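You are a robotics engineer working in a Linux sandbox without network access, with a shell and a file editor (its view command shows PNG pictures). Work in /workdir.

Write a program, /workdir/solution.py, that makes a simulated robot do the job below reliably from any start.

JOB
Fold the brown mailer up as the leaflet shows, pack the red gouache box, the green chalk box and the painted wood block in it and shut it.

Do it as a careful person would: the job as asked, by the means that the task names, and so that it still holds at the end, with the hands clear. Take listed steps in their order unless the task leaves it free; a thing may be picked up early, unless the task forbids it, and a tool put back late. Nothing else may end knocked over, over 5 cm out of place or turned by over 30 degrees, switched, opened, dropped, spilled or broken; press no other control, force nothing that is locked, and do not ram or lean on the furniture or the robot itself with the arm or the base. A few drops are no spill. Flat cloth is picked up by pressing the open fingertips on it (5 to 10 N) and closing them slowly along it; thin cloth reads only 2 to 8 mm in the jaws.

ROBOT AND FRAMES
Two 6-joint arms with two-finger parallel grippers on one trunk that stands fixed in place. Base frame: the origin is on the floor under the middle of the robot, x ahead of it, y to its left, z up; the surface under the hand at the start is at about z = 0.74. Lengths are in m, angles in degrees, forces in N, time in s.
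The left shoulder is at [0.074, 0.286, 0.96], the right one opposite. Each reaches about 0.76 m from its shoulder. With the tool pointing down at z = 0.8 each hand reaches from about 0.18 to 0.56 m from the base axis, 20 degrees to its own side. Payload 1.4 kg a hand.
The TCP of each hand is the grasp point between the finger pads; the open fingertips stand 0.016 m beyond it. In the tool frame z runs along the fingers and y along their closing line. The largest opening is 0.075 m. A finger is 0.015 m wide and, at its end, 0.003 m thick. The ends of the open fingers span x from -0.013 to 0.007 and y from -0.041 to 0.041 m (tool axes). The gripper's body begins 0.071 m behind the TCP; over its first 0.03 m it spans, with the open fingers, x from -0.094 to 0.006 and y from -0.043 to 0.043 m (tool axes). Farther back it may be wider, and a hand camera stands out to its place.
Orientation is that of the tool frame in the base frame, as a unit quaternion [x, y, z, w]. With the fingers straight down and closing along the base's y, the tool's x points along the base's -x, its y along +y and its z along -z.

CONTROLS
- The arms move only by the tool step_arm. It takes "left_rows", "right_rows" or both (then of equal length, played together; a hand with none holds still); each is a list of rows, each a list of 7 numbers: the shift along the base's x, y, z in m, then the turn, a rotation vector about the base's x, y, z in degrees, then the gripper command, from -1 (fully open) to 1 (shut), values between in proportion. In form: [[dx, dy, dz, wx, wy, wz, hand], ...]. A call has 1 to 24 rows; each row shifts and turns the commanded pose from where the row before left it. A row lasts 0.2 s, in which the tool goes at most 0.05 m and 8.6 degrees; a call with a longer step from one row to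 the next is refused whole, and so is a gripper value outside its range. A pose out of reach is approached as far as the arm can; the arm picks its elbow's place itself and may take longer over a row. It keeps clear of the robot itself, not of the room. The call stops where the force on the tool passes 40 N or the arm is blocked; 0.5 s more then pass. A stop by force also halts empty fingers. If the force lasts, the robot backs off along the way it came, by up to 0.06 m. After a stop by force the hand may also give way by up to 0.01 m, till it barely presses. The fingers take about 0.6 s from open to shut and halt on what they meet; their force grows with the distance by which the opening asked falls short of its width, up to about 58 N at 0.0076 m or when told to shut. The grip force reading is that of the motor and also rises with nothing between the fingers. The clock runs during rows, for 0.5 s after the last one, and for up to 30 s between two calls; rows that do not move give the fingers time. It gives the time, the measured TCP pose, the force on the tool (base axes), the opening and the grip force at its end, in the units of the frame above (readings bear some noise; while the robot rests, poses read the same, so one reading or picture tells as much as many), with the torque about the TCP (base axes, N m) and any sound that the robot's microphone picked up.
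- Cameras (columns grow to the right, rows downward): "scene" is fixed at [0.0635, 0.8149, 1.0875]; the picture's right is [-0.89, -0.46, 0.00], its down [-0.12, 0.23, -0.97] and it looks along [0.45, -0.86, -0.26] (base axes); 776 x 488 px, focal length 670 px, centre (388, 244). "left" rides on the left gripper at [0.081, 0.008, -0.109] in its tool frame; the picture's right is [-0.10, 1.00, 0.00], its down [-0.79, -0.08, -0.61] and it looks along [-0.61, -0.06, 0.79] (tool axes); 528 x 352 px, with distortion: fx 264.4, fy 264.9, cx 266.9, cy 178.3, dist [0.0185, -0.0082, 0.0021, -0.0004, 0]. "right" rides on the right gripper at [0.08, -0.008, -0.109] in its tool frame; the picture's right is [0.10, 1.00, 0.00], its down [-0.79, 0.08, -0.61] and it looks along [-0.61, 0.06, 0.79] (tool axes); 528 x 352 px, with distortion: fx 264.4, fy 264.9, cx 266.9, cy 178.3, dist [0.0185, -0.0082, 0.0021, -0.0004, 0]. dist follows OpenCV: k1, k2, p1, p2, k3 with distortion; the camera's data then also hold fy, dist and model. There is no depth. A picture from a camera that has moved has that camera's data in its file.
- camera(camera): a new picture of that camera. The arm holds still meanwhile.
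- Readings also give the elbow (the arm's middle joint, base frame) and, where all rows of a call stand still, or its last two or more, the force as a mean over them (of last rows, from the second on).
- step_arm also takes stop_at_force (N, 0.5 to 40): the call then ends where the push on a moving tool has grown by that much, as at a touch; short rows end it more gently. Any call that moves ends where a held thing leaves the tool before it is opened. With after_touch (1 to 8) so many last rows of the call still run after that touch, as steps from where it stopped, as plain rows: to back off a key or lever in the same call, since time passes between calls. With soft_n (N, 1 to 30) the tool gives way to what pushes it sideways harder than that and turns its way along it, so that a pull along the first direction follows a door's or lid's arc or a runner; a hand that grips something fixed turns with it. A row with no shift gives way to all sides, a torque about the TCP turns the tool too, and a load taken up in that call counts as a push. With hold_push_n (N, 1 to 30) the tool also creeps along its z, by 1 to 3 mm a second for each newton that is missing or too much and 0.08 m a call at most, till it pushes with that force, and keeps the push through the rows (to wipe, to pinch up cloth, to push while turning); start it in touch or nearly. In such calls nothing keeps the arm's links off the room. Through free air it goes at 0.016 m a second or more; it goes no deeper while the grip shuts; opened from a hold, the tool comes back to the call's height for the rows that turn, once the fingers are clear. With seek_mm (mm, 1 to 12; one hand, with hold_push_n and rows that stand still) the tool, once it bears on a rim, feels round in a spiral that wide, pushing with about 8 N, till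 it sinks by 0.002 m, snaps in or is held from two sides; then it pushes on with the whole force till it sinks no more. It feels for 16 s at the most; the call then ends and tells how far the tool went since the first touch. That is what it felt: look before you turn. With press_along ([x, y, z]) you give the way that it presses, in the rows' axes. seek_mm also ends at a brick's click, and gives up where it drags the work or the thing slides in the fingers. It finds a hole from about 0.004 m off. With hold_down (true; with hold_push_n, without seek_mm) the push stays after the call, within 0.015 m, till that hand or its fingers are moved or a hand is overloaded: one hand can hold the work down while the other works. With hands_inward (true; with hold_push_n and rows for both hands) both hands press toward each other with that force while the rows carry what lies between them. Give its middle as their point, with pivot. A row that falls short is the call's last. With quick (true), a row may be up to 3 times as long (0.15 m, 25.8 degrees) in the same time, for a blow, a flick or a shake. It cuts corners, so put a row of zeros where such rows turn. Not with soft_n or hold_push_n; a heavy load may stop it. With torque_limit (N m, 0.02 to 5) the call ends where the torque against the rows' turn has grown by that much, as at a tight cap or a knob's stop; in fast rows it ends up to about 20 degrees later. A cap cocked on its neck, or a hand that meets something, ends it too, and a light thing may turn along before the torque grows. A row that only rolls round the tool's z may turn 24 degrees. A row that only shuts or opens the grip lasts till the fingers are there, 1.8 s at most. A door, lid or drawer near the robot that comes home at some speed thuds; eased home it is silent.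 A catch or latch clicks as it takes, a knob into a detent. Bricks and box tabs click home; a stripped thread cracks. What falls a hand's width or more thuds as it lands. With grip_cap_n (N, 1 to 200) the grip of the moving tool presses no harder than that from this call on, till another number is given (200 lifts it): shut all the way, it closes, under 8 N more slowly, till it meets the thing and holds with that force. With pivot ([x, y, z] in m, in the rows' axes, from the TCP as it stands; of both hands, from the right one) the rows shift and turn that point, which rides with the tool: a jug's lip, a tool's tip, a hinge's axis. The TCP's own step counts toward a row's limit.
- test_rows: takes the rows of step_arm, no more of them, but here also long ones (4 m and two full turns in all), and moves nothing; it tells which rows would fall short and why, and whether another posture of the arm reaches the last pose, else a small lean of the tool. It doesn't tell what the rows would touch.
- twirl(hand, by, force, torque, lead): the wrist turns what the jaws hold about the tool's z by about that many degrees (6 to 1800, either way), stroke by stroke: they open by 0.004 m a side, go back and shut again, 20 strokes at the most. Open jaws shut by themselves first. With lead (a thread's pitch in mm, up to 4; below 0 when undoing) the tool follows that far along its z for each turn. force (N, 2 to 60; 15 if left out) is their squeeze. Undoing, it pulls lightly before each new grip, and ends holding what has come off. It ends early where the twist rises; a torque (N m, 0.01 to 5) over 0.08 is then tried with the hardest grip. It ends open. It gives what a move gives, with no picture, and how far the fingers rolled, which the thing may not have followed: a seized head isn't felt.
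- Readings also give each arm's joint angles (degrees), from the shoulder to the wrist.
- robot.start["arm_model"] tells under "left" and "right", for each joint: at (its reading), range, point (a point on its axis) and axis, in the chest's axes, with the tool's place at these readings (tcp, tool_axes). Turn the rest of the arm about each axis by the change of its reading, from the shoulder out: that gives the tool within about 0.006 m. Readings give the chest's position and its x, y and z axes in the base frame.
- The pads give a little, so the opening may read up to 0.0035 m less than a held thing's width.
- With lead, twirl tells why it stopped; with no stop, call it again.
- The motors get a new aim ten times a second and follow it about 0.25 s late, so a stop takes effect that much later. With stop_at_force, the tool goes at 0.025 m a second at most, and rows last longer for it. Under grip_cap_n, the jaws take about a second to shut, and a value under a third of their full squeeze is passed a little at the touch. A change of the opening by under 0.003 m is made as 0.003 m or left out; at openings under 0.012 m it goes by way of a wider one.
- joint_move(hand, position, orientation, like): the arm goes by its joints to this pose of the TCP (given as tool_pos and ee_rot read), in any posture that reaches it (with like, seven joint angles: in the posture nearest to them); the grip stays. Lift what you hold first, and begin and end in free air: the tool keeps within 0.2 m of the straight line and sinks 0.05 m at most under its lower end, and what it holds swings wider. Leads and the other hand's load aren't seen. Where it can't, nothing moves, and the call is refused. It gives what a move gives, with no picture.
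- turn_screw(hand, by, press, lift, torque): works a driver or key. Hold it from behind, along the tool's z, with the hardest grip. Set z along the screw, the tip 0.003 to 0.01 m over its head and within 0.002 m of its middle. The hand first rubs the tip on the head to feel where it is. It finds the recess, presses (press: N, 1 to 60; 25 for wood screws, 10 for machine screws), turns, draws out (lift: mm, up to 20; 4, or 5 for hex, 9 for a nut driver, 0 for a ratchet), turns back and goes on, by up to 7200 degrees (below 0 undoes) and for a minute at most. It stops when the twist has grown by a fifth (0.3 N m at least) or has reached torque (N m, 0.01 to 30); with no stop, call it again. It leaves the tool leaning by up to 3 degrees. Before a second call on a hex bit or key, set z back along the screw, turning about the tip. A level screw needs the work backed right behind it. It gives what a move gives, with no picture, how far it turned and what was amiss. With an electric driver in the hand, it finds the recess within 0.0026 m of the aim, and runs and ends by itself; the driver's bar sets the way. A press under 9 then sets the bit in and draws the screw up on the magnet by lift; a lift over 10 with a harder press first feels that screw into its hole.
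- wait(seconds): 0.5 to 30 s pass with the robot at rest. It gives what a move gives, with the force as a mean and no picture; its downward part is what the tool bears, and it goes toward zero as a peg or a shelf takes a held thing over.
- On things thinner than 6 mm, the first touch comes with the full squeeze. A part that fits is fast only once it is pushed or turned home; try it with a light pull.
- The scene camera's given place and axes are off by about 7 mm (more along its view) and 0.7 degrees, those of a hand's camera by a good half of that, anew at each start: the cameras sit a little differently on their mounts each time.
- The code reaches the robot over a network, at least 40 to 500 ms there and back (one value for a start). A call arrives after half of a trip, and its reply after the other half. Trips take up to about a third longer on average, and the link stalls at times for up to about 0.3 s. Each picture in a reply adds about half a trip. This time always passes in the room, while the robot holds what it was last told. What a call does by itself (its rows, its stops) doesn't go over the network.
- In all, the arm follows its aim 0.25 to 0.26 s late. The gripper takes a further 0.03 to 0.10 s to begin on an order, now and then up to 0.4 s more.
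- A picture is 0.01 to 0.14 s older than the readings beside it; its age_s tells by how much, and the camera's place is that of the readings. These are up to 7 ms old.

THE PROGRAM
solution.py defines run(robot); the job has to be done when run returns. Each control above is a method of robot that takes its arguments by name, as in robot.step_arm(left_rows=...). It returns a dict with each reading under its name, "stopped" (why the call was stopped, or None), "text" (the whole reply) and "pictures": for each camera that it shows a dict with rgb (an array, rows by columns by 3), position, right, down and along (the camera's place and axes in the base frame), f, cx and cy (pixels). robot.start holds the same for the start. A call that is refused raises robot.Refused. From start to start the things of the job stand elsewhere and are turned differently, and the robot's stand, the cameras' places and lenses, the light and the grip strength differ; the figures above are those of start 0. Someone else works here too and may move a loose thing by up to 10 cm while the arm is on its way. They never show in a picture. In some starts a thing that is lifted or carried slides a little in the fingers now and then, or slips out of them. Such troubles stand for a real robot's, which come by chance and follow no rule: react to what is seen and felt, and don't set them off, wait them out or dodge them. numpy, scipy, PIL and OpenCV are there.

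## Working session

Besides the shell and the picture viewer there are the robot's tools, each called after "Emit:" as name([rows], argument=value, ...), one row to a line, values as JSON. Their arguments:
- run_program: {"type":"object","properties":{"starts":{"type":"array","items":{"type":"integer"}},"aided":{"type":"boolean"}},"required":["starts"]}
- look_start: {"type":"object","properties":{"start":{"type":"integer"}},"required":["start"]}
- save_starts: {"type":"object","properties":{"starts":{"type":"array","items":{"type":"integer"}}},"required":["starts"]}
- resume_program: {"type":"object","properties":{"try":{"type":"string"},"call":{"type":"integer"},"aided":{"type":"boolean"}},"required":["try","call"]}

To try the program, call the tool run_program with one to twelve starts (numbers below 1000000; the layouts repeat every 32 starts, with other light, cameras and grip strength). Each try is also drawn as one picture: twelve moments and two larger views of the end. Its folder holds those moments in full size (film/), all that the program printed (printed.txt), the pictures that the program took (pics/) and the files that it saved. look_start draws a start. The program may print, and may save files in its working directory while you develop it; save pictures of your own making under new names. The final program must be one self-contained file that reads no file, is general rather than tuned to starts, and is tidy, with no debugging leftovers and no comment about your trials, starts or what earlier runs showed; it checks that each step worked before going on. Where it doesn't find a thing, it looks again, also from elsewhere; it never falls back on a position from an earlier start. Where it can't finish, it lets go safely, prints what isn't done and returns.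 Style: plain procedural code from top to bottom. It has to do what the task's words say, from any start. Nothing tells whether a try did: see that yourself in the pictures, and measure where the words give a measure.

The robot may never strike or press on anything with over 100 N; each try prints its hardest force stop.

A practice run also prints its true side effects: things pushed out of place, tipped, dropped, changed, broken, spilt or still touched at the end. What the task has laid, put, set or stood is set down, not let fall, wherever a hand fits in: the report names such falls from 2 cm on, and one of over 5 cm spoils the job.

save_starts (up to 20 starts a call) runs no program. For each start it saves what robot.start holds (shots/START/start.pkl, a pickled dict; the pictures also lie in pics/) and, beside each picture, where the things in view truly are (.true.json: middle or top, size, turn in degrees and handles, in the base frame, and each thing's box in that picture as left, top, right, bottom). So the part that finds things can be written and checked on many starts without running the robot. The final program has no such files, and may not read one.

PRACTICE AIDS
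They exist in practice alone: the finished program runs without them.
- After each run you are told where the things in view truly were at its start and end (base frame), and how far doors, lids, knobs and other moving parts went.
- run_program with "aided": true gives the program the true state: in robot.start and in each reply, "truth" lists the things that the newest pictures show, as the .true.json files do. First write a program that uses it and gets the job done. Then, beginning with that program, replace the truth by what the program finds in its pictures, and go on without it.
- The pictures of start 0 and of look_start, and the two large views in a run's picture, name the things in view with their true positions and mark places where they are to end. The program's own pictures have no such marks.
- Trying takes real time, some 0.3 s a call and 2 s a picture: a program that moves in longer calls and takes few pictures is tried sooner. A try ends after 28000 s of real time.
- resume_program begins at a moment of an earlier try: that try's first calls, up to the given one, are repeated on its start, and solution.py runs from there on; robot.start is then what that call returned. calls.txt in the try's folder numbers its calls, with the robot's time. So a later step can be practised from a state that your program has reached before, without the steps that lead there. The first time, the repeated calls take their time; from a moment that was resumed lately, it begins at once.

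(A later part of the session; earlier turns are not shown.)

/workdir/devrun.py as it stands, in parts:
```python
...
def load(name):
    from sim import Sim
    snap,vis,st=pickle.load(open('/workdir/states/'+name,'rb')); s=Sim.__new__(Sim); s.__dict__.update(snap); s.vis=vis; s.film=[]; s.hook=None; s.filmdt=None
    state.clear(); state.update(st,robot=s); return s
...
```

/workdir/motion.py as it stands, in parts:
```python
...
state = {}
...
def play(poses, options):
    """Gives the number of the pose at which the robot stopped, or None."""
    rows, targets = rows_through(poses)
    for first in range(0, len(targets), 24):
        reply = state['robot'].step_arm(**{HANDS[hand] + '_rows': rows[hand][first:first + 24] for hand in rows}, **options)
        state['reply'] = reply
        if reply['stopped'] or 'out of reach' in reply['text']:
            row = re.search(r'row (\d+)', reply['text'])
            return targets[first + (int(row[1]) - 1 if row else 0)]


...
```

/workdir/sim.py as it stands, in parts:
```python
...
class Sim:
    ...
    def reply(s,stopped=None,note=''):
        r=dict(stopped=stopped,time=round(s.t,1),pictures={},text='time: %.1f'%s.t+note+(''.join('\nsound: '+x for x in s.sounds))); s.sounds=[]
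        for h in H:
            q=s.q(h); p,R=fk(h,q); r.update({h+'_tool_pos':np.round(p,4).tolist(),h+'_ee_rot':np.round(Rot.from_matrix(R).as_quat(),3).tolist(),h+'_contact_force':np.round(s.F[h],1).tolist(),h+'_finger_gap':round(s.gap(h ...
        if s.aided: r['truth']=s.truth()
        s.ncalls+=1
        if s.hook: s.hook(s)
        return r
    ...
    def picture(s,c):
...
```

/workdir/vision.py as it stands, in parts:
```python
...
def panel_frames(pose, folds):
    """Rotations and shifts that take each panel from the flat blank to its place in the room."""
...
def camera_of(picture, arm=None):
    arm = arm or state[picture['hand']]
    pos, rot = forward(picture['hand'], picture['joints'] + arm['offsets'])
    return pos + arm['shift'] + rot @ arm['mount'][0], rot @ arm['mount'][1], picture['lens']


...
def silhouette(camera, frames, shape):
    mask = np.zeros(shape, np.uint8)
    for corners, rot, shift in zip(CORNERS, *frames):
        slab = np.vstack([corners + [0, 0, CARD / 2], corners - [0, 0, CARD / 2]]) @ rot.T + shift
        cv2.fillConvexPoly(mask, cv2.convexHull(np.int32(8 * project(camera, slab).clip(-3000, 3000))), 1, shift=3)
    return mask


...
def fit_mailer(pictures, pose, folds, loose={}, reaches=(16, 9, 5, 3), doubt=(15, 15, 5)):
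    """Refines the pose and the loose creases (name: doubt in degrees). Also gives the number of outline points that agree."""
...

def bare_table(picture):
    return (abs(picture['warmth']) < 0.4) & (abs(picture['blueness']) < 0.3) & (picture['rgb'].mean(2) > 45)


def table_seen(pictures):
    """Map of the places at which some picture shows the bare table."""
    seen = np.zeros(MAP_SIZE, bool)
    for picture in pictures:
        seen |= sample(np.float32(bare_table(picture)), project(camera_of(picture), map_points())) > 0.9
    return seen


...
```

```bash
cd /workdir; grep -v '^\s*$' runs/049_start15/printed.txt | cut -c1-220;  grep -v '^\s*$' runs/048_start15/printed.txt | cut -c1-220; grep -v '^\s*$' runs/034_start15/printed.txt | cut -c1-200 | head -45
```

```text
157 343 top    l e(-3,-1,-4) w1 F(0,5,1) g60 rfe=84 lI=31 rbe=80 lt=15 lfe=85 F=76 B=80 lbe=82 box(-1,-4,0)
160 354 top    l e(-1,-6,-8) w2 F(-1,5,2) g60 lI=64 lO=2
161 356 set    l e(0,4,-1) w2 F(3,0,-2) g60 lI=29 lt=2 lO=0
163 365 in     l e(-1,0,-2) w1 F(-2,2,2) g59 lt=10 lI=50 lO=88 lfe=89 lbe=89
164 367 level  l e(1,-4,3) w2 F(0,0,0) g62 lt=14 lI=65 lO=90
165 370 land   r e(-1,5,0) w2 F(-1,1,8) g27 F=78
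166 371 drag   r e(2,5,1) w2 F(-4,3,8) g27 F=92
167 373 pinch  r e(5,0,1) w1 F(-3,3,5) g2 lI=68 rbe=89 rfe=88 B=78 box(2,-5,0)
168 375 stroke r e(7,2,4) w2 F(-3,4,19) g3 rbe=91 rfe=91 lW=-3 B=91
169 377 rolled l e(1,-5,2) w1 F(-3,1,2) g48 lI=114
170 380 STOP stopped in row 8 (left hand): the held thing left the tool; the comman lI=134 lt=26
172 384 shut   l e(5,2,4) w2 F(0,-1,16) g8 lI=124 lt=56 |90.5 55.7 123.7|
173 386 soft   l e(0,6,-2) w2 F(-4,-2,30) g9 lI=120 lt=59 |90.4 59.4 120.2|
174 389 lean   l e(-2,2,-4) w2 F(-3,2,28) g14 lI=113 lt=67 |90.2 66.9 113.0|
175 392 lean+  l e(1,4,2) w2 F(1,-4,22) g10 lI=111 |90.0 68.3 111.1|
176 394 open   l e(-3,2,-5) w2 F(-3,1,29) g18 lI=105 lt=71 |89.7 70.6 105.3|
177 398 soft   l e(-2,3,-5) w2 F(-3,2,36) g13 |89.8 69.8 106.3|
178 399 hard   l e(-1,6,-3) w2 F(-5,5,27) g9 lt=76 |90.3 75.9 104.4|
179 402 old    l e(0,8,-3) w3 F(-1,1,25) g20 lI=86 lt=94 |90.3 94.2 86.2| [heard: click, click]
180 405 free   l e(3,8,0) w2 F(2,0,-2) g0 F=88
MARK first call 180 real 554
181 408 free   r e(-1,11,0) w2 F(2,0,-1) g0 rfe=85 box(-1,-5,1)
182 414 grip   l e(-7,-1,-8) w3 F(2,0,13) g9 F=90 box(-7,-11,-3)
185 424 top    r e(2,-22,-6) w5 F(0,0,-1) g60 rbe=80 box(-8,-8,-4)
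188 435 top    r e(-5,10,-6) w2 F(-2,5,2) g60 rI=48 rt=17
189 437 set    r e(-5,5,-1) w2 F(2,-1,-1) g60 rI=20 rt=2
191 446 in     r e(-5,1,-3) w2 F(-2,2,3) g59 rt=15 rI=43 rO=90 rfe=90 rbe=90
192 448 level  r e(-1,-2,4) w2 F(-1,1,0) g62 rt=20 rI=58
193 450 rolled r e(-4,-1,-2) w2 F(-2,2,2) g48 rI=114 rO=88 rt=19 B=89 box(-6,-7,-3)
194 452 STOP stopped in row 11 (right hand): the held thing left the tool; the comm rI=132 rO=90 rt=30
196 456 shut   r e(3,5,6) w2 F(-3,-3,21) g8 rI=122 rt=57 |90.4 57.1 122.4|
197 458 soft   r e(-2,7,2) w2 F(-5,-4,35) g8 |90.4 58.2 121.3|
198 461 lean   r e(0,4,0) w2 F(-8,3,32) g13 rI=90 rt=91 |90.3 90.9 89.5| [heard: click, click]
199 464 free   r e(-2,1,-2) w1 F(3,0,0) g0
200 466 STOP stopped in row 3 (left hand): the force on the tool passed its limit a lt=92 box(-7,-5,-3)
201 469 free   l e(1,8,1) w2 F(2,0,-2) g0 rI=88 box(-7,-2,-3)
204 469 full   rt=92 lt=92 rO=90 rfe=90 lfe=90 lO=90 rI=88 lI=88 rbe=90 lbe=90 box(-7,-2,-3)
      top+1=92 top-1=92 out+1=90 fro+1=90 fro-1=90 out-1=90 inn+1=88 inn-1=88 bac+1=90 bac-1=90 lid=-1 tips up [121, 120]
MARK sides call 204 real 1043
157 343 top    r e(-4,0,-5) w1 F(-1,6,0) g60 lfe=85 rI=26 lbe=82 rt=18 F=76 rfe=84 B=80 rbe=80 box(-1,-4,-1)
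160 354 top    r e(-4,-1,-9) w1 F(-2,4,1) g60 rI=56
161 356 set    r e(-2,5,-1) w1 F(2,-1,-1) g60 rI=25 rt=5
163 365 in     r e(-1,-1,-3) w1 F(-3,2,2) g58 rt=14 rI=47 rO=88 rfe=89 rbe=89
164 367 level  r e(3,-5,6) w2 F(0,1,0) g61 rt=18 rI=57 rO=90
165 370 land   l e(0,3,-1) w2 F(0,2,6) g27 F=78
166 371 drag   l e(4,2,1) w2 F(-3,2,6) g27 lfe=88 B=78
167 373 pinch  l e(5,0,1) w1 F(-3,3,6) g2 rI=59 lbe=91 lfe=92
168 376 stroke l e(6,2,1) w3 F(-1,2,18) g3 lbe=93 rW=-3 B=91
169 378 rolled r e(1,-5,1) w1 F(-3,2,2) g48 rI=112 box(1,-5,-1)
170 380 STOP stopped in row 8 (right hand): the held thing left the tool; the comma rI=134 rt=25
171 384 shut   r e(2,8,1) w3 F(-2,-1,28) g8 rI=123 rt=56
172 387 open   r e(2,6,2) w2 F(-7,-1,31) g16 rI=106 rt=67
173 389 shut   r e(2,8,2) w3 F(-7,3,32) g9 rI=110 rt=70
: [0.187, -0.2001, 1.183]
right joints allow a turn about the tool's z of: [100.0, -150.0]
chest position: [-0.0008, 0.0, 0.9601]
chest axes: [[1.0, 0.0, 0.0009], [0.0, 1.0, 0.0], [-0.0009, 0.0, 1.0]]
174 391 lean-7 r e(2,8,1) w3 F(-2,2,25) g19 rI=86 rt=94 [heard: click, click]
175 393 shut   r e(2,2,2) w1 F(1,1,21) g9 rI=88 rt=92
177 398 free   r e(2,8,-1) w2 F(2,0,0) g0 F=88 rt=90
180 398 full   lbe=93 lfe=92 B=91 F=88 rt=90 rfe=90 box(1,-5,-1)
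      bac-1=93 fro-1=92 out-1=0 top-1=0 back=91 front=88 inn-1=0 lid=-1 top+1=90 fro+1=90 tips up [8, 119]
MARK first call 180 real 381
181 402 free   l e(1,7,1) w2 F(1,1,1) g0 rO=90 lfe=85 rI=89 lbe=82 F=90 box(-3,-3,-1)
184 402 full   rt=90 rfe=90 lfe=85 rO=90 rI=89 lbe=82 F=90 box(-3,-3,-1)
185 409 grip   r e(-8,0,-9) w3 F(-1,0,22) g9 B=91 box(-8,-1,2)
188 418 top    l e(-6,3,-6) w1 F(1,5,0) g61 lI=24 lt=19
191 429 top    l e(-3,0,-9) w2 F(-1,4,2) g60 lI=54 box(-8,-3,3)
192 431 set    l e(-6,7,-6) w2 F(2,0,-1) g60 lI=24 lt=7
194 440 in     l e(-5,0,-3) w1 F(-1,1,2) g58 lt=15 lI=42 lO=90 lfe=90 lbe=90 B=89
195 442 level  l e(-2,-2,3) w2 F(-1,-1,0) g62 lt=22 lI=56
196 444 rolled l e(-2,0,-2) w2 F(-2,2,2) g47 lI=111 lO=87
197 448 shut   l e(-1,12,-4) w3 F(-5,1,30) g8 lI=122 lO=90 lt=58
198 450 open   l e(-1,9,-3) w2 F(-4,-1,31) g18 lI=95 lt=76
199 452 shut   l e(-1,11,-3) w2 F(-7,4,33) g9 lI=110 lt=70 box(-6,-3,2)
200 455 lean-7 l e(0,11,-2) w4 F(-2,3,26) g21
201 457 shut   l e(2,4,2) w2 F(-3,5,25) g9
202 460 lean-13 l e(1,8,-1) w3 F(-1,1,26) g28
203 462 shut   l e(2,1,2) w5 F(-3,5,23) g9 lI=108 lt=73
205 467 free   l e(-5,7,-3) w2 F(1,-2,-1) g0 lt=40 lI=73 lO=51
208 467 full   rO=90 rI=90 rfe=90 rt=91 F=90 B=89 lt=40 lI=73 lO=51 rbe=90 box(-6,-3,2)
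      out+1=90 inn+1=90 fro+1=90 top+1=91 front=90 back=89 top-1=40 inn-1=73 lid=-1 out-1=51 bac+1=90 tips up [117, 14]
Traceback (most recent call last):
  File "/workdir/devrun.py", line 78, in guarded
    try: f()
         ~^^
  File "solution.py", line 30, in go
    leave_side(1); full(); need(c1(-1)>70,'opened'); grip_side(-1); side(1); leave_side(-1); full(); tell(); mark('sides')
                                                                    ~~~~^^^
  File "solution.py", line 26, in side
    need(c1(h)>80,'no latch')
    ~~~~^^^^^^^^^^^^^^^^^^^^^
  File "solution.py", line 6, in need
    if not ok: raise Trouble(what)
               ^^^^^^^^^^^^^^^^^^^
motion.Trouble: no latch
MARK failed call 208 real 852
[396.9  -3.3 -91. ] [396.  -8. -91.]
115 229 look   box(-1,-4,0)
      agree 443 front 82/? back 77/?
116 234 hold   r e(-1,4,0) w1 F(-1,1,21) g0 F=81 B=76
118 239 sweep  l e(-1,7,-6) w2 F(2,1,0) g0 lbe=37 B=91
119 241 sweep  l e(2,7,-6) w2 F(1,2,1) g0 lbe=91 B=82
120 242 sweep  l e(-2,2,-5) w2 F(-3,1,2) g0 lbe=141 B=61
122 249 free   l e(4,-1,-1) w2 F(2,0,-2) g0 lbe=82
124 258 sweep  l e(1,4,-4) w2 F(-2,2,2) g64 lfe=110 F=76
125 261 over   l e(2,2,-3) w1 F(1,0,-2) g10 lfe=168 F=90
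126 263 free   l e(9,-2,4) w2 F(0,-1,-2) g53 F=77 lfe=85
128 271 erect  l e(4,1,-6) w2 F(4,1,0) g0 lW=9 B=92
129 274 free   l e(3,2,-2) w1 F(-3,-1,0) g0 B=80 lW=2
131 280 hold   l e(-1,1,-3) w1 F(0,0,18) g0
133 285 sweep  r e(3,8,-5) w2 F(2,1,-2) g0 rbe=34 B=90
134 286 sweep  r e(3,9,-6) w2 F(0,1,2) g0 rbe=86 B=85
135 288 sweep  r e(0,4,-4) w1 F(-2,1,1) g0 rbe=139 B=65
137 295 free   r e(6,1,5) w2 F(1,-1,0) g0 rbe=80
139 303 sweep  r e(2,7,-5) w2 F(-1,3,1) g64 rfe=105
140 306 over   r e(3,4,-3) w2 F(1,1,0) g10 rfe=168 F=89
141 309 free   r e(8,-2,8) w2 F(-1,0,-1) g53 F=76 rfe=85
143 317 erect  r e(4,3,-5) w1 F(5,1,-2) g0 rW=9 B=92
144 319 free   r e(1,-1,-1) w1 F(-3,-1,1) g0 B=80 rW=2
148 324 look  
      agree 390 front 83/? back 82/?
151 324 full   lfe=85 rfe=84 rbe=80 lbe=82 box(-1,-4,0)
MARK ears call 151 real 519
152 329 hold   r e(-2,3,0) w1 F(-2,4,25) g0 F=76 B=80
154 337 top    l e(-1,-1,-3) w1 F(0,5,0) g60 lI=31 lt=16
157 348 top    l e(-1,-7,-6) w2 F(-1,4,1) g60 lI=63 lO=4
158 350 set    l e(-3,3,-4) w1 F(4,0,-1) g60 lI=29 lt=3 lO=0
MARK lifted call 158 real 607
159 354 scoop  l e(-3,3,-5) w2 F(2,2,-2) g0 lI=43 lt=9 lO=21
160 357 90     l e(2,0,0) w1 F(-1,2,2) g50 lI=54 lt=12 lO=64
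161 359 in     l e(1,-1,2) w1 F(0,1,3) g57 lt=9 lI=44 lfe=90 lO=90 lbe=90 B=79
162 360 65     l e(3,-2,2) w2 F(-1,1,1) g60 lt=15 lI=61 lfe=96 lO=92 lbe=97
163 362 100    l e(3,-1,3) w1 F(-2,1,2) g51 lI=87 lfe=98 lbe=100
164 363 140    l e(3,-1,3) w1 F(-2,2,2) g40 lI=118 lfe=91 lbe=91
165 365 150    l e(3,-1,12) w1 F(-3,3,7) g26 lI=126 lt=22
166 367 near   l e(5,-3,14) w1 F(-2,1,13) g21 lI=124 lt=33
167 369 shut   l e(5,-2,14) w1 F(-1,1,11) g19 lt=37
168 371 down   l e(2,1,15) w1 F(-3,2,27) g15 lt=44 F=78
169 373 free   l e(3,-3,1) w1 F(-1,0,0) g26 lI=73 lt=20 lfe=85 lO=51 lbe=82
172 373 full   rfe=84 lI=72 F=78 rbe=80 lt=20 lfe=85 B=79 lO=50 lbe=82 box(-1,-4,0)
MARK rolled call 172 real 734
```

```bash
cd /workdir; cp steps.py steps_v1.py; cp vision.py vision_v1.py; cp motion.py motion_v1.py; ls runs/*/*.pics; python3 - <<'E'
import re
m=open('motion.py').read()
m=m.replace("""        state['reply'] = reply
        if reply['stopped']""","""        state['reply'] = reply
        state['clicks'] = state.get('clicks', 0) + reply['text'].count('click')
        if reply['stopped']""")
open('motion.py','w').write(m)
v=open('vision.py').read()
v=v.replace('''def table_seen(pictures):''','''def search_mailer(pictures, pose, folds, loose):
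    """Coarse match of the mailer's silhouette, by its pose and the loose creases, starting from what is expected."""
    views = [(camera_of(picture), np.float32(card_coloured(picture)) - bare_table(picture)) for picture in pictures]
    expected = x = np.r_[[folds.get(name, 0) for name in loose], pose]

    def match(x):
        frames = panel_frames(x[-3:], {**folds, **dict(zip(loose, x))})
        return sum(seen[silhouette(camera, frames, seen.shape) > 0].sum() for camera, seen in views) - 3 * abs(x - expected).sum()

    for step in (24, 12, 12, 6, 3):
        for i, way in enumerate(np.diag([1] * len(loose) + [1, 1, 0.3])):
            trials = x + np.outer(step * np.arange(-4, 5), way)
            x = max((trial for trial in trials if i >= len(loose) or -15 < trial[i] < 125), key=match, default=x)
    return x[-3:], {**folds, **dict(zip(loose, x))}


def table_seen(pictures):''')
v=v.replace('''def bare_table(picture):''','''def card_coloured(picture):
    return (abs(picture['warmth'] - 1) < 0.45) & (picture['rgb'].mean(2) > 45)


def bare_table(picture):''')
open('vision.py','w').write(v)
E
cat > vt.py <<'E'
from devrun import *
import glob,sys
for f in sorted(glob.glob('runs/*/*.pics')):
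    pics,T,B,st=pickle.load(open(f,'rb')); state.clear(); state.update(st)
    if B is None: continue
    loose=[k for k in T if k in('front','back') or 'ear' in k[0]]
    for tag,f0,dp in(('true',T,0),('flat',{k:v*(k not in loose) for k,v in T.items()},0),('up',{**T,**{k:85 for k in loose}},0),('moved',T,[60,-70,12])):
        f0={**st['folds'],**f0}; t=time.time(); p,F=search_mailer(pics,st['box']+dp,f0,loose); t=time.time()-t
        p2,F2,ag=fit_mailer(pics,p,F,{k:8 for k in loose})
        print(f[5:],tag,'%.1fs'%t,p-B,p2-B,ag,' '.join('%s %.0f>%.0f/%.0f'%(k if isinstance(k,str) else k[0][0]+'e%+d'%k[1],F[k],F2[k],T[k]) for k in loose))
E
python3 vt.py
```

```text
runs/029_start15/ears1.pics
runs/029_start15/ears2.pics
runs/029_start15/side.pics
runs/029_start15/walls.pics
runs/030_start15/ears1.pics
runs/030_start15/ears2.pics
runs/030_start15/ears3.pics
runs/032_start15/ears.pics
runs/033_start15/ears.pics
runs/034_start15/ears.pics
runs/038_start15/l1.pics
runs/038_start15/l2.pics
runs/039_start15/ears.pics
029_start15/ears1.pics true 0.7s [0.4 5.6 0.4] [0.3 5.4 0.4] 298 fe+1 -1>-0/-1 fe-1 85>84/85 be-1 22>21/22
029_start15/ears1.pics flat 0.8s [0.4 5.6 0.4] [0.4 5.4 0.4] 299 fe+1 0>-0/-1 fe-1 3>2/85 be-1 21>21/22
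029_start15/ears1.pics up 0.7s [0.4 5.6 0.4] [-0.   5.4  0.3] 275 fe+1 85>84/-1 fe-1 85>84/85 be-1 22>21/22
029_start15/ears1.pics moved 0.7s [0.4 4.6 0.7] [0.3 5.4 0.4] 302 fe+1 -1>-0/-1 fe-1 73>72/85 be-1 26>21/22
029_start15/ears2.pics true 0.9s [1.8 4.5 0.5] [1.7 4.8 0.5] 323 fe+1 83>81/83 fe-1 85>84/85 be+1 23>20/23 be-1 22>22/22
029_start15/ears2.pics flat 0.9s [1.8 4.5 0.5] [1.9 4.9 0.5] 338 fe+1 6>12/83 fe-1 3>1/85 be+1 21>20/23 be-1 24>23/22
029_start15/ears2.pics up 0.9s [1.8 4.5 0.5] [1.7 4.8 0.5] 323 fe+1 85>84/83 fe-1 85>84/85 be+1 22>20/23 be-1 22>22/22
029_start15/ears2.pics moved 0.8s [1.8 6.5 0.8] [1.7 4.8 0.5] 327 fe+1 83>81/83 fe-1 73>72/85 be+1 17>20/23 be-1 26>22/22
029_start15/side.pics true 0.9s [1.6 5.4 0.1] [1.5 5.5 0.1] 365 fe+1 83>81/83 fe-1 85>85/85 be+1 20>20/23 front 70>69/70
029_start15/side.pics flat 0.8s [1.6 5.4 0.1] [1.5 5.5 0.1] 385 fe+1 3>6/83 fe-1 0>1/85 be+1 21>20/23 front 69>69/70
029_start15/side.pics up 0.8s [1.6 5.4 0.1] [1.5 5.5 0.1] 367 fe+1 85>83/83 fe-1 85>85/85 be+1 22>20/23 front 70>69/70
029_start15/side.pics moved 0.8s [28.6  7.4 -6.8] [1.5 5.5 0. ] 390 fe+1 71>69/83 fe-1 -2>1/85 be+1 32>20/23 front 37>69/70
029_start15/walls.pics true 0.6s [0.9 4.7 0. ] [ 0.8  4.7 -0. ] 452 fe+1 -1>-1/-1 fe-1 -1>0/-1 be+1 -4>-6/-1
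029_start15/walls.pics flat 0.7s [0.9 4.7 0. ] [ 0.8  4.7 -0. ] 452 fe+1 0>-1/-1 fe-1 0>0/-1 be+1 -3>-5/-1
029_start15/walls.pics up 0.7s [0.9 4.7 0. ] [ 0.8  4.7 -0. ] 400 fe+1 85>85/-1 fe-1 85>85/-1 be+1 -5>-5/-1
029_start15/walls.pics moved 0.7s [0.9 3.7 0.3] [ 0.8  4.7 -0. ] 454 fe+1 -1>-1/-1 fe-1 -1>0/-1 be+1 -7>-6/-1
030_start15/ears1.pics true 0.9s [0.8 6.4 0.8] [0.7 6.6 0.7] 398 fe+1 -1>-0/-1 fe-1 87>87/87 be-1 19>18/19 front 79>80/76 be+1 -4>-6/-1
030_start15/ears1.pics flat 0.9s [0.8 6.4 0.8] [0.7 6.6 0.7] 412 fe+1 0>0/-1 fe-1 3>4/87 be-1 18>18/19 front 78>80/76 be+1 -3>-6/-1
030_start15/ears1.pics up 0.9s [0.8 6.4 0.8] [0.7 6.6 0.8] 373 fe+1 85>85/-1 fe-1 85>85/87 be-1 19>18/19 front 85>85/76 be+1 -5>-6/-1
030_start15/ears1.pics moved 0.9s [24.8 -0.6  7.4] [0.6 6.7 0.7] 426 fe+1 -4>2/-1 fe-1 87>87/87 be-1 28>18/19 front 40>74/76 be+1 50>-6/-1
030_start15/ears2.pics true 0.8s [1.1 5.2 1.2] [1.  5.6 1.1] 389 fe+1 85>85/85 fe-1 87>87/87 be+1 14>13/17 be-1 19>19/19
030_start15/ears2.pics flat 0.8s [1.1 5.2 1.2] [1.1 5.5 1.1] 426 fe+1 0>-1/85 fe-1 3>4/87 be+1 15>14/17 be-1 18>19/19
030_start15/ears2.pics up 0.9s [1.1 5.2 1.2] [1.  5.6 1.1] 389 fe+1 85>85/85 fe-1 85>85/87 be+1 13>13/17 be-1 19>19/19
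030_start15/ears2.pics moved 0.9s [1.1 7.2 1.5] [1.  5.6 1.1] 390 fe+1 85>85/85 fe-1 87>87/87 be+1 11>13/17 be-1 22>20/19
030_start15/ears3.pics true 0.9s [0.5 4.4 1. ] [0.4 4.7 1. ] 389 fe+1 85>85/85 fe-1 87>87/87 be+1 14>13/17 be-1 19>18/19
030_start15/ears3.pics flat 0.8s [0.5 4.4 1. ] [0.4 4.6 1. ] 431 fe+1 0>-0/85 fe-1 3>5/87 be+1 15>14/17 be-1 18>18/19
030_start15/ears3.pics up 0.9s [0.5 4.4 1. ] [0.4 4.7 1. ] 389 fe+1 85>85/85 fe-1 85>85/87 be+1 13>13/17 be-1 19>18/19
030_start15/ears3.pics moved 0.9s [0.5 6.4 1.3] [0.4 4.7 1. ] 390 fe+1 85>85/85 fe-1 87>87/87 be+1 11>13/17 be-1 22>18/19
032_start15/ears.pics true 0.8s [-14.1   6.9  -3.1] [ 3.2  5.8 -0.1] 225 be+1 2>31/32 fe+1 31>-0/1 be-1 101>90/83 back 76>79/79
032_start15/ears.pics flat 0.8s [-5.1  3.9 -0.4] [ 3.2  5.6 -0. ] 221 be+1 21>31/32 fe+1 12>-0/1 be-1 60>88/83 back 78>79/79
032_start15/ears.pics up 0.8s [-23.1  -5.1  -0.4] [ 3.3  5.5 -0. ] 204 be+1 4>31/32 fe+1 52>50/1 be-1 61>88/83 back 67>79/79
032_start15/ears.pics moved 0.8s [ 0.9  5.9 -0.1] [ 3.3  5.5 -0. ] 223 be+1 32>32/32 fe+1 -2>-1/1 be-1 35>88/83 back 82>79/79
033_start15/ears.pics true 0.8s [0.3 4.9 0.7] [0.5 5.4 0.8] 395 fe-1 86>86/86 fe+1 84>84/84 be-1 83>86/83 be+1 13>12/16
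033_start15/ears.pics flat 0.8s [0.3 4.9 0.7] [0.4 5.2 0.8] 436 fe-1 0>2/86 fe+1 0>-2/84 be-1 60>60/83 be+1 12>12/16
033_start15/ears.pics up 0.8s [0.3 4.9 0.7] [0.5 5.4 0.8] 394 fe-1 85>85/86 fe+1 85>85/84 be-1 85>87/83 be+1 13>12/16
033_start15/ears.pics moved 0.8s [3.3 6.9 0.1] [0.5 5.4 0.8] 394 fe-1 86>86/86 fe+1 84>84/84 be-1 83>86/83 be+1 10>12/16
034_start15/ears.pics true 0.9s [0.6 4.4 0.2] [0.9 4.2 0.3] 411 fe+1 84>84/84 fe-1 85>85/85 be+1 86>88/80 be-1 82>84/82
034_start15/ears.pics flat 0.8s [0.6 4.4 0.2] [0.8 4.  0.3] 462 fe+1 0>-2/84 fe-1 0>0/85 be+1 87>89/80 be-1 57>57/82
034_start15/ears.pics up 0.9s [0.6 4.4 0.2] [0.9 4.2 0.3] 411 fe+1 85>85/84 fe-1 85>85/85 be+1 85>88/80 be-1 85>86/82
034_start15/ears.pics moved 0.8s [3.6 3.4 0.5] [0.9 4.2 0.3] 411 fe+1 84>84/84 fe-1 85>85/85 be+1 83>87/80 be-1 82>84/82
038_start15/l1.pics true 0.8s [-107.9   19.4   -6.7] [-105.5   16.1   -1. ] 97 fe-1 0>0/0 front -0>12/21 be-1 -13>-13/-1 back 91>86/79 fe+1 21>17/-0
038_start15/l1.pics flat 0.9s [-104.9   16.4   -6.7] [-94.7  15.4  -0.3] 105 fe-1 0>-0/0 front 6>12/21 be-1 0>-0/-1 back 93>90/79 fe+1 15>15/-0
038_start15/l1.pics up 0.9s [-113.9   25.4  -13. ] [-104.4   16.    -1.3] 103 fe-1 67>67/0 front -5>13/21 be-1 7>7/-1 back 94>74/79 fe+1 37>18/-0
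038_start15/l1.pics moved 1.0s [-101.9  -38.6   -1.9] [-89.6 -43.   -1. ] 71 fe-1 12>12/0 front 81>81/21 be-1 -1>-1/-1 back 88>93/79 fe+1 0>0/-0
038_start15/l2.pics true 0.5s [1.3 5.5 0.1] [1.2 5.7 0.1] 463 fe+1 -0>-0/-0 fe-1 2>1/-0 be+1 -4>-6/-1
038_start15/l2.pics flat 0.6s [1.3 5.5 0.1] [1.2 5.7 0.1] 463 fe+1 0>-0/-0 fe-1 3>1/-0 be+1 -3>-6/-1
038_start15/l2.pics up 0.6s [1.3 5.5 0.1] [1.2 5.7 0.1] 409 fe+1 85>85/-0 fe-1 85>85/-0 be+1 -5>-6/-1
038_start15/l2.pics moved 0.6s [1.3 7.5 0.4] [1.2 5.7 0.1] 464 fe+1 -0>-0/-0 fe-1 -0>1/-0 be+1 -7>-6/-1
039_start15/ears.pics true 0.9s [1.4 4.5 1. ] [1.4 4.4 1. ] 449 fe-1 29>28/29 fe+1 85>84/85 be+1 81>85/78 be-1 27>27/30
039_start15/ears.pics flat 0.6s [1.4 4.5 1. ] [1.4 4.6 1. ] 459 fe-1 3>4/29 fe+1 3>7/85 be+1 54>55/78 be-1 27>27/30
039_start15/ears.pics up 0.8s [1.4 4.5 1. ] [1.4 4.5 1. ] 437 fe-1 85>84/29 fe+1 85>84/85 be+1 85>86/78 be-1 28>27/30
039_start15/ears.pics moved 0.7s [4.4 3.5 1.3] [1.4 4.4 1. ] 448 fe-1 29>28/29 fe+1 85>84/85 be+1 81>85/78 be-1 30>27/30
```

```bash
cd /workdir; cat > vt2.py <<'E'
from devrun import *
import glob,sys
rows=[]
for f in sys.argv[1:]:
    pics,T,B,st=pickle.load(open('runs/'+f,'rb')); state.clear(); state.update(st); r=[]
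    for p in pics:
        im=np.uint8(p['rgb'])[...,::-1].copy(); m=np.zeros_like(im); m[card_coloured(p)]=(60,120,200); m[bare_table(p)]=(60,140,60)
        s=silhouette(camera_of(p),panel_frames(st['box'],{**st['folds'],**T}),im.shape[:2])
        cv2.drawContours(m,cv2.findContours(s,1,1)[0],-1,(255,255,255),1); r+=[im,m]
    rows.append(cv2.resize(np.hstack(r),None,fx=.75,fy=.75,interpolation=cv2.INTER_AREA))
cv2.imwrite('v/i.png',np.vstack(rows))
E
python3 vt2.py 032_start15/ears.pics 038_start15/l1.pics 034_start15/ears.pics
```

```text
(no output)
```

View /workdir/v/i.png

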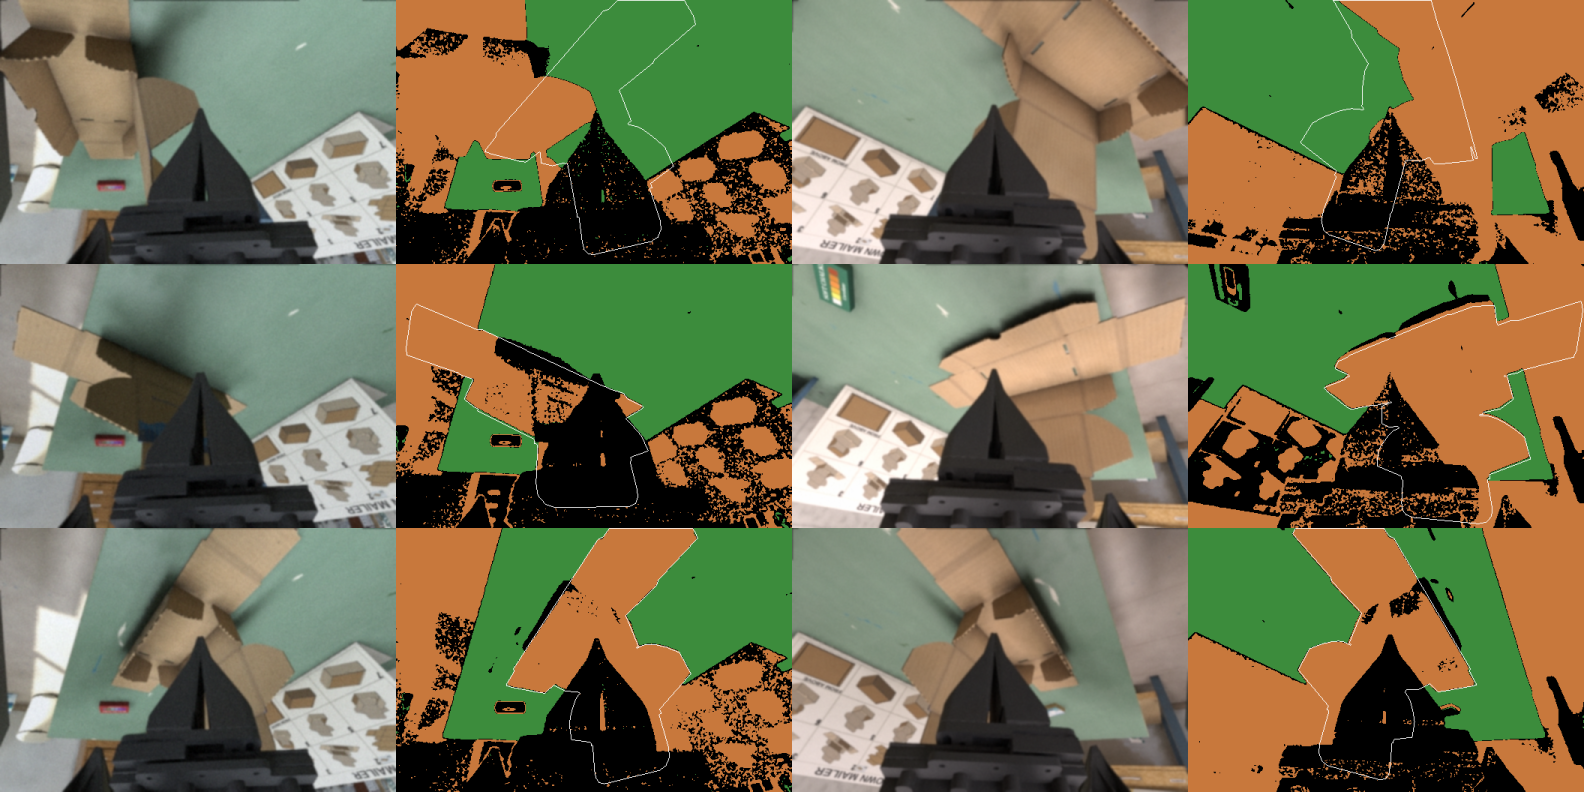

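```bash
cd /workdir; python3 - <<'E'
v=open('vision.py').read()
v=v.replace("return (abs(picture['warmth'] - 1) < 0.45) & (picture['rgb'].mean(2) > 45)","return (abs(picture['warmth'] - 1.15) < 0.55) & (picture['blueness'] < -0.22) & (picture['rgb'].mean(2) > 30)")
open('vision.py','w').write(v)
E
python3 vt2.py 032_start15/ears.pics 038_start15/l1.pics 034_start15/ears.pics; python3 vt.py | grep -E '^(032|038|034)'
```

```text
032_start15/ears.pics true 0.8s [0.9 3.9 0.5] [ 3.3  5.6 -0. ] 223 be+1 32>31/32 fe+1 -2>-1/1 be-1 89>89/83 back 79>79/79
032_start15/ears.pics flat 0.9s [ 0.9  6.9 -0.4] [ 3.2  5.7 -0. ] 223 be+1 21>31/32 fe+1 3>-0/1 be-1 96>90/83 back 81>79/79
032_start15/ears.pics up 0.8s [ 0.9  6.9 -0.4] [ 3.3  5.5 -0. ] 211 be+1 85>85/32 fe+1 4>-1/1 be-1 94>90/83 back 79>79/79
032_start15/ears.pics moved 0.8s [ 15.9 -42.1 -81.1] [ 20.6 -40.6 -80.4] 17 be+1 32>32/32 fe+1 1>1/1 be-1 83>83/83 back 109>118/79
034_start15/ears.pics true 0.8s [0.6 4.4 0.2] [0.9 4.2 0.3] 411 fe+1 84>84/84 fe-1 85>85/85 be+1 86>88/80 be-1 82>84/82
034_start15/ears.pics flat 0.8s [0.6 4.4 0.2] [0.8 4.  0.3] 462 fe+1 0>-2/84 fe-1 0>0/85 be+1 87>89/80 be-1 57>57/82
034_start15/ears.pics up 0.8s [0.6 4.4 0.2] [0.9 4.2 0.3] 411 fe+1 85>85/84 fe-1 85>85/85 be+1 85>88/80 be-1 85>86/82
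034_start15/ears.pics moved 0.8s [0.6 3.4 0.5] [0.9 4.2 0.3] 411 fe+1 84>84/84 fe-1 85>85/85 be+1 83>87/80 be-1 82>84/82
038_start15/l1.pics true 0.9s [ 3.1  7.4 -0.4] [ 3.   6.4 -0.1] 282 fe-1 3>1/0 front 12>13/21 be-1 11>11/-1 back 79>77/79 fe+1 0>1/-0
038_start15/l1.pics flat 0.9s [ 3.1  7.4 -0.4] [ 3.   6.4 -0.1] 282 fe-1 0>1/0 front 12>13/21 be-1 12>11/-1 back 78>77/79 fe+1 0>1/-0
038_start15/l1.pics up 0.9s [ 3.1  7.4 -0.4] [ 3.   6.4 -0.1] 265 fe-1 1>1/0 front 13>13/21 be-1 13>12/-1 back 79>77/79 fe+1 85>83/-0
038_start15/l1.pics moved 0.9s [-80.9 -53.6  -2.8] [-84.8 -43.9  -0.7] 114 fe-1 12>12/0 front 123>127/21 be-1 -7>-7/-1 back 34>37/79 fe+1 0>17/-0
038_start15/l2.pics true 0.7s [1.3 5.5 0.1] [1.2 5.7 0.1] 464 fe+1 -0>-0/-0 fe-1 2>1/-0 be+1 -1>-6/-1
038_start15/l2.pics flat 0.7s [1.3 5.5 0.1] [1.2 5.7 0.1] 463 fe+1 0>-0/-0 fe-1 3>1/-0 be+1 -3>-6/-1
038_start15/l2.pics up 0.7s [1.3 5.5 0.1] [1.2 5.7 0.1] 409 fe+1 85>85/-0 fe-1 85>85/-0 be+1 -2>-6/-1
038_start15/l2.pics moved 0.7s [1.3 7.5 0.4] [1.2 5.7 0.1] 463 fe+1 -0>-0/-0 fe-1 2>1/-0 be+1 -4>-6/-1
```

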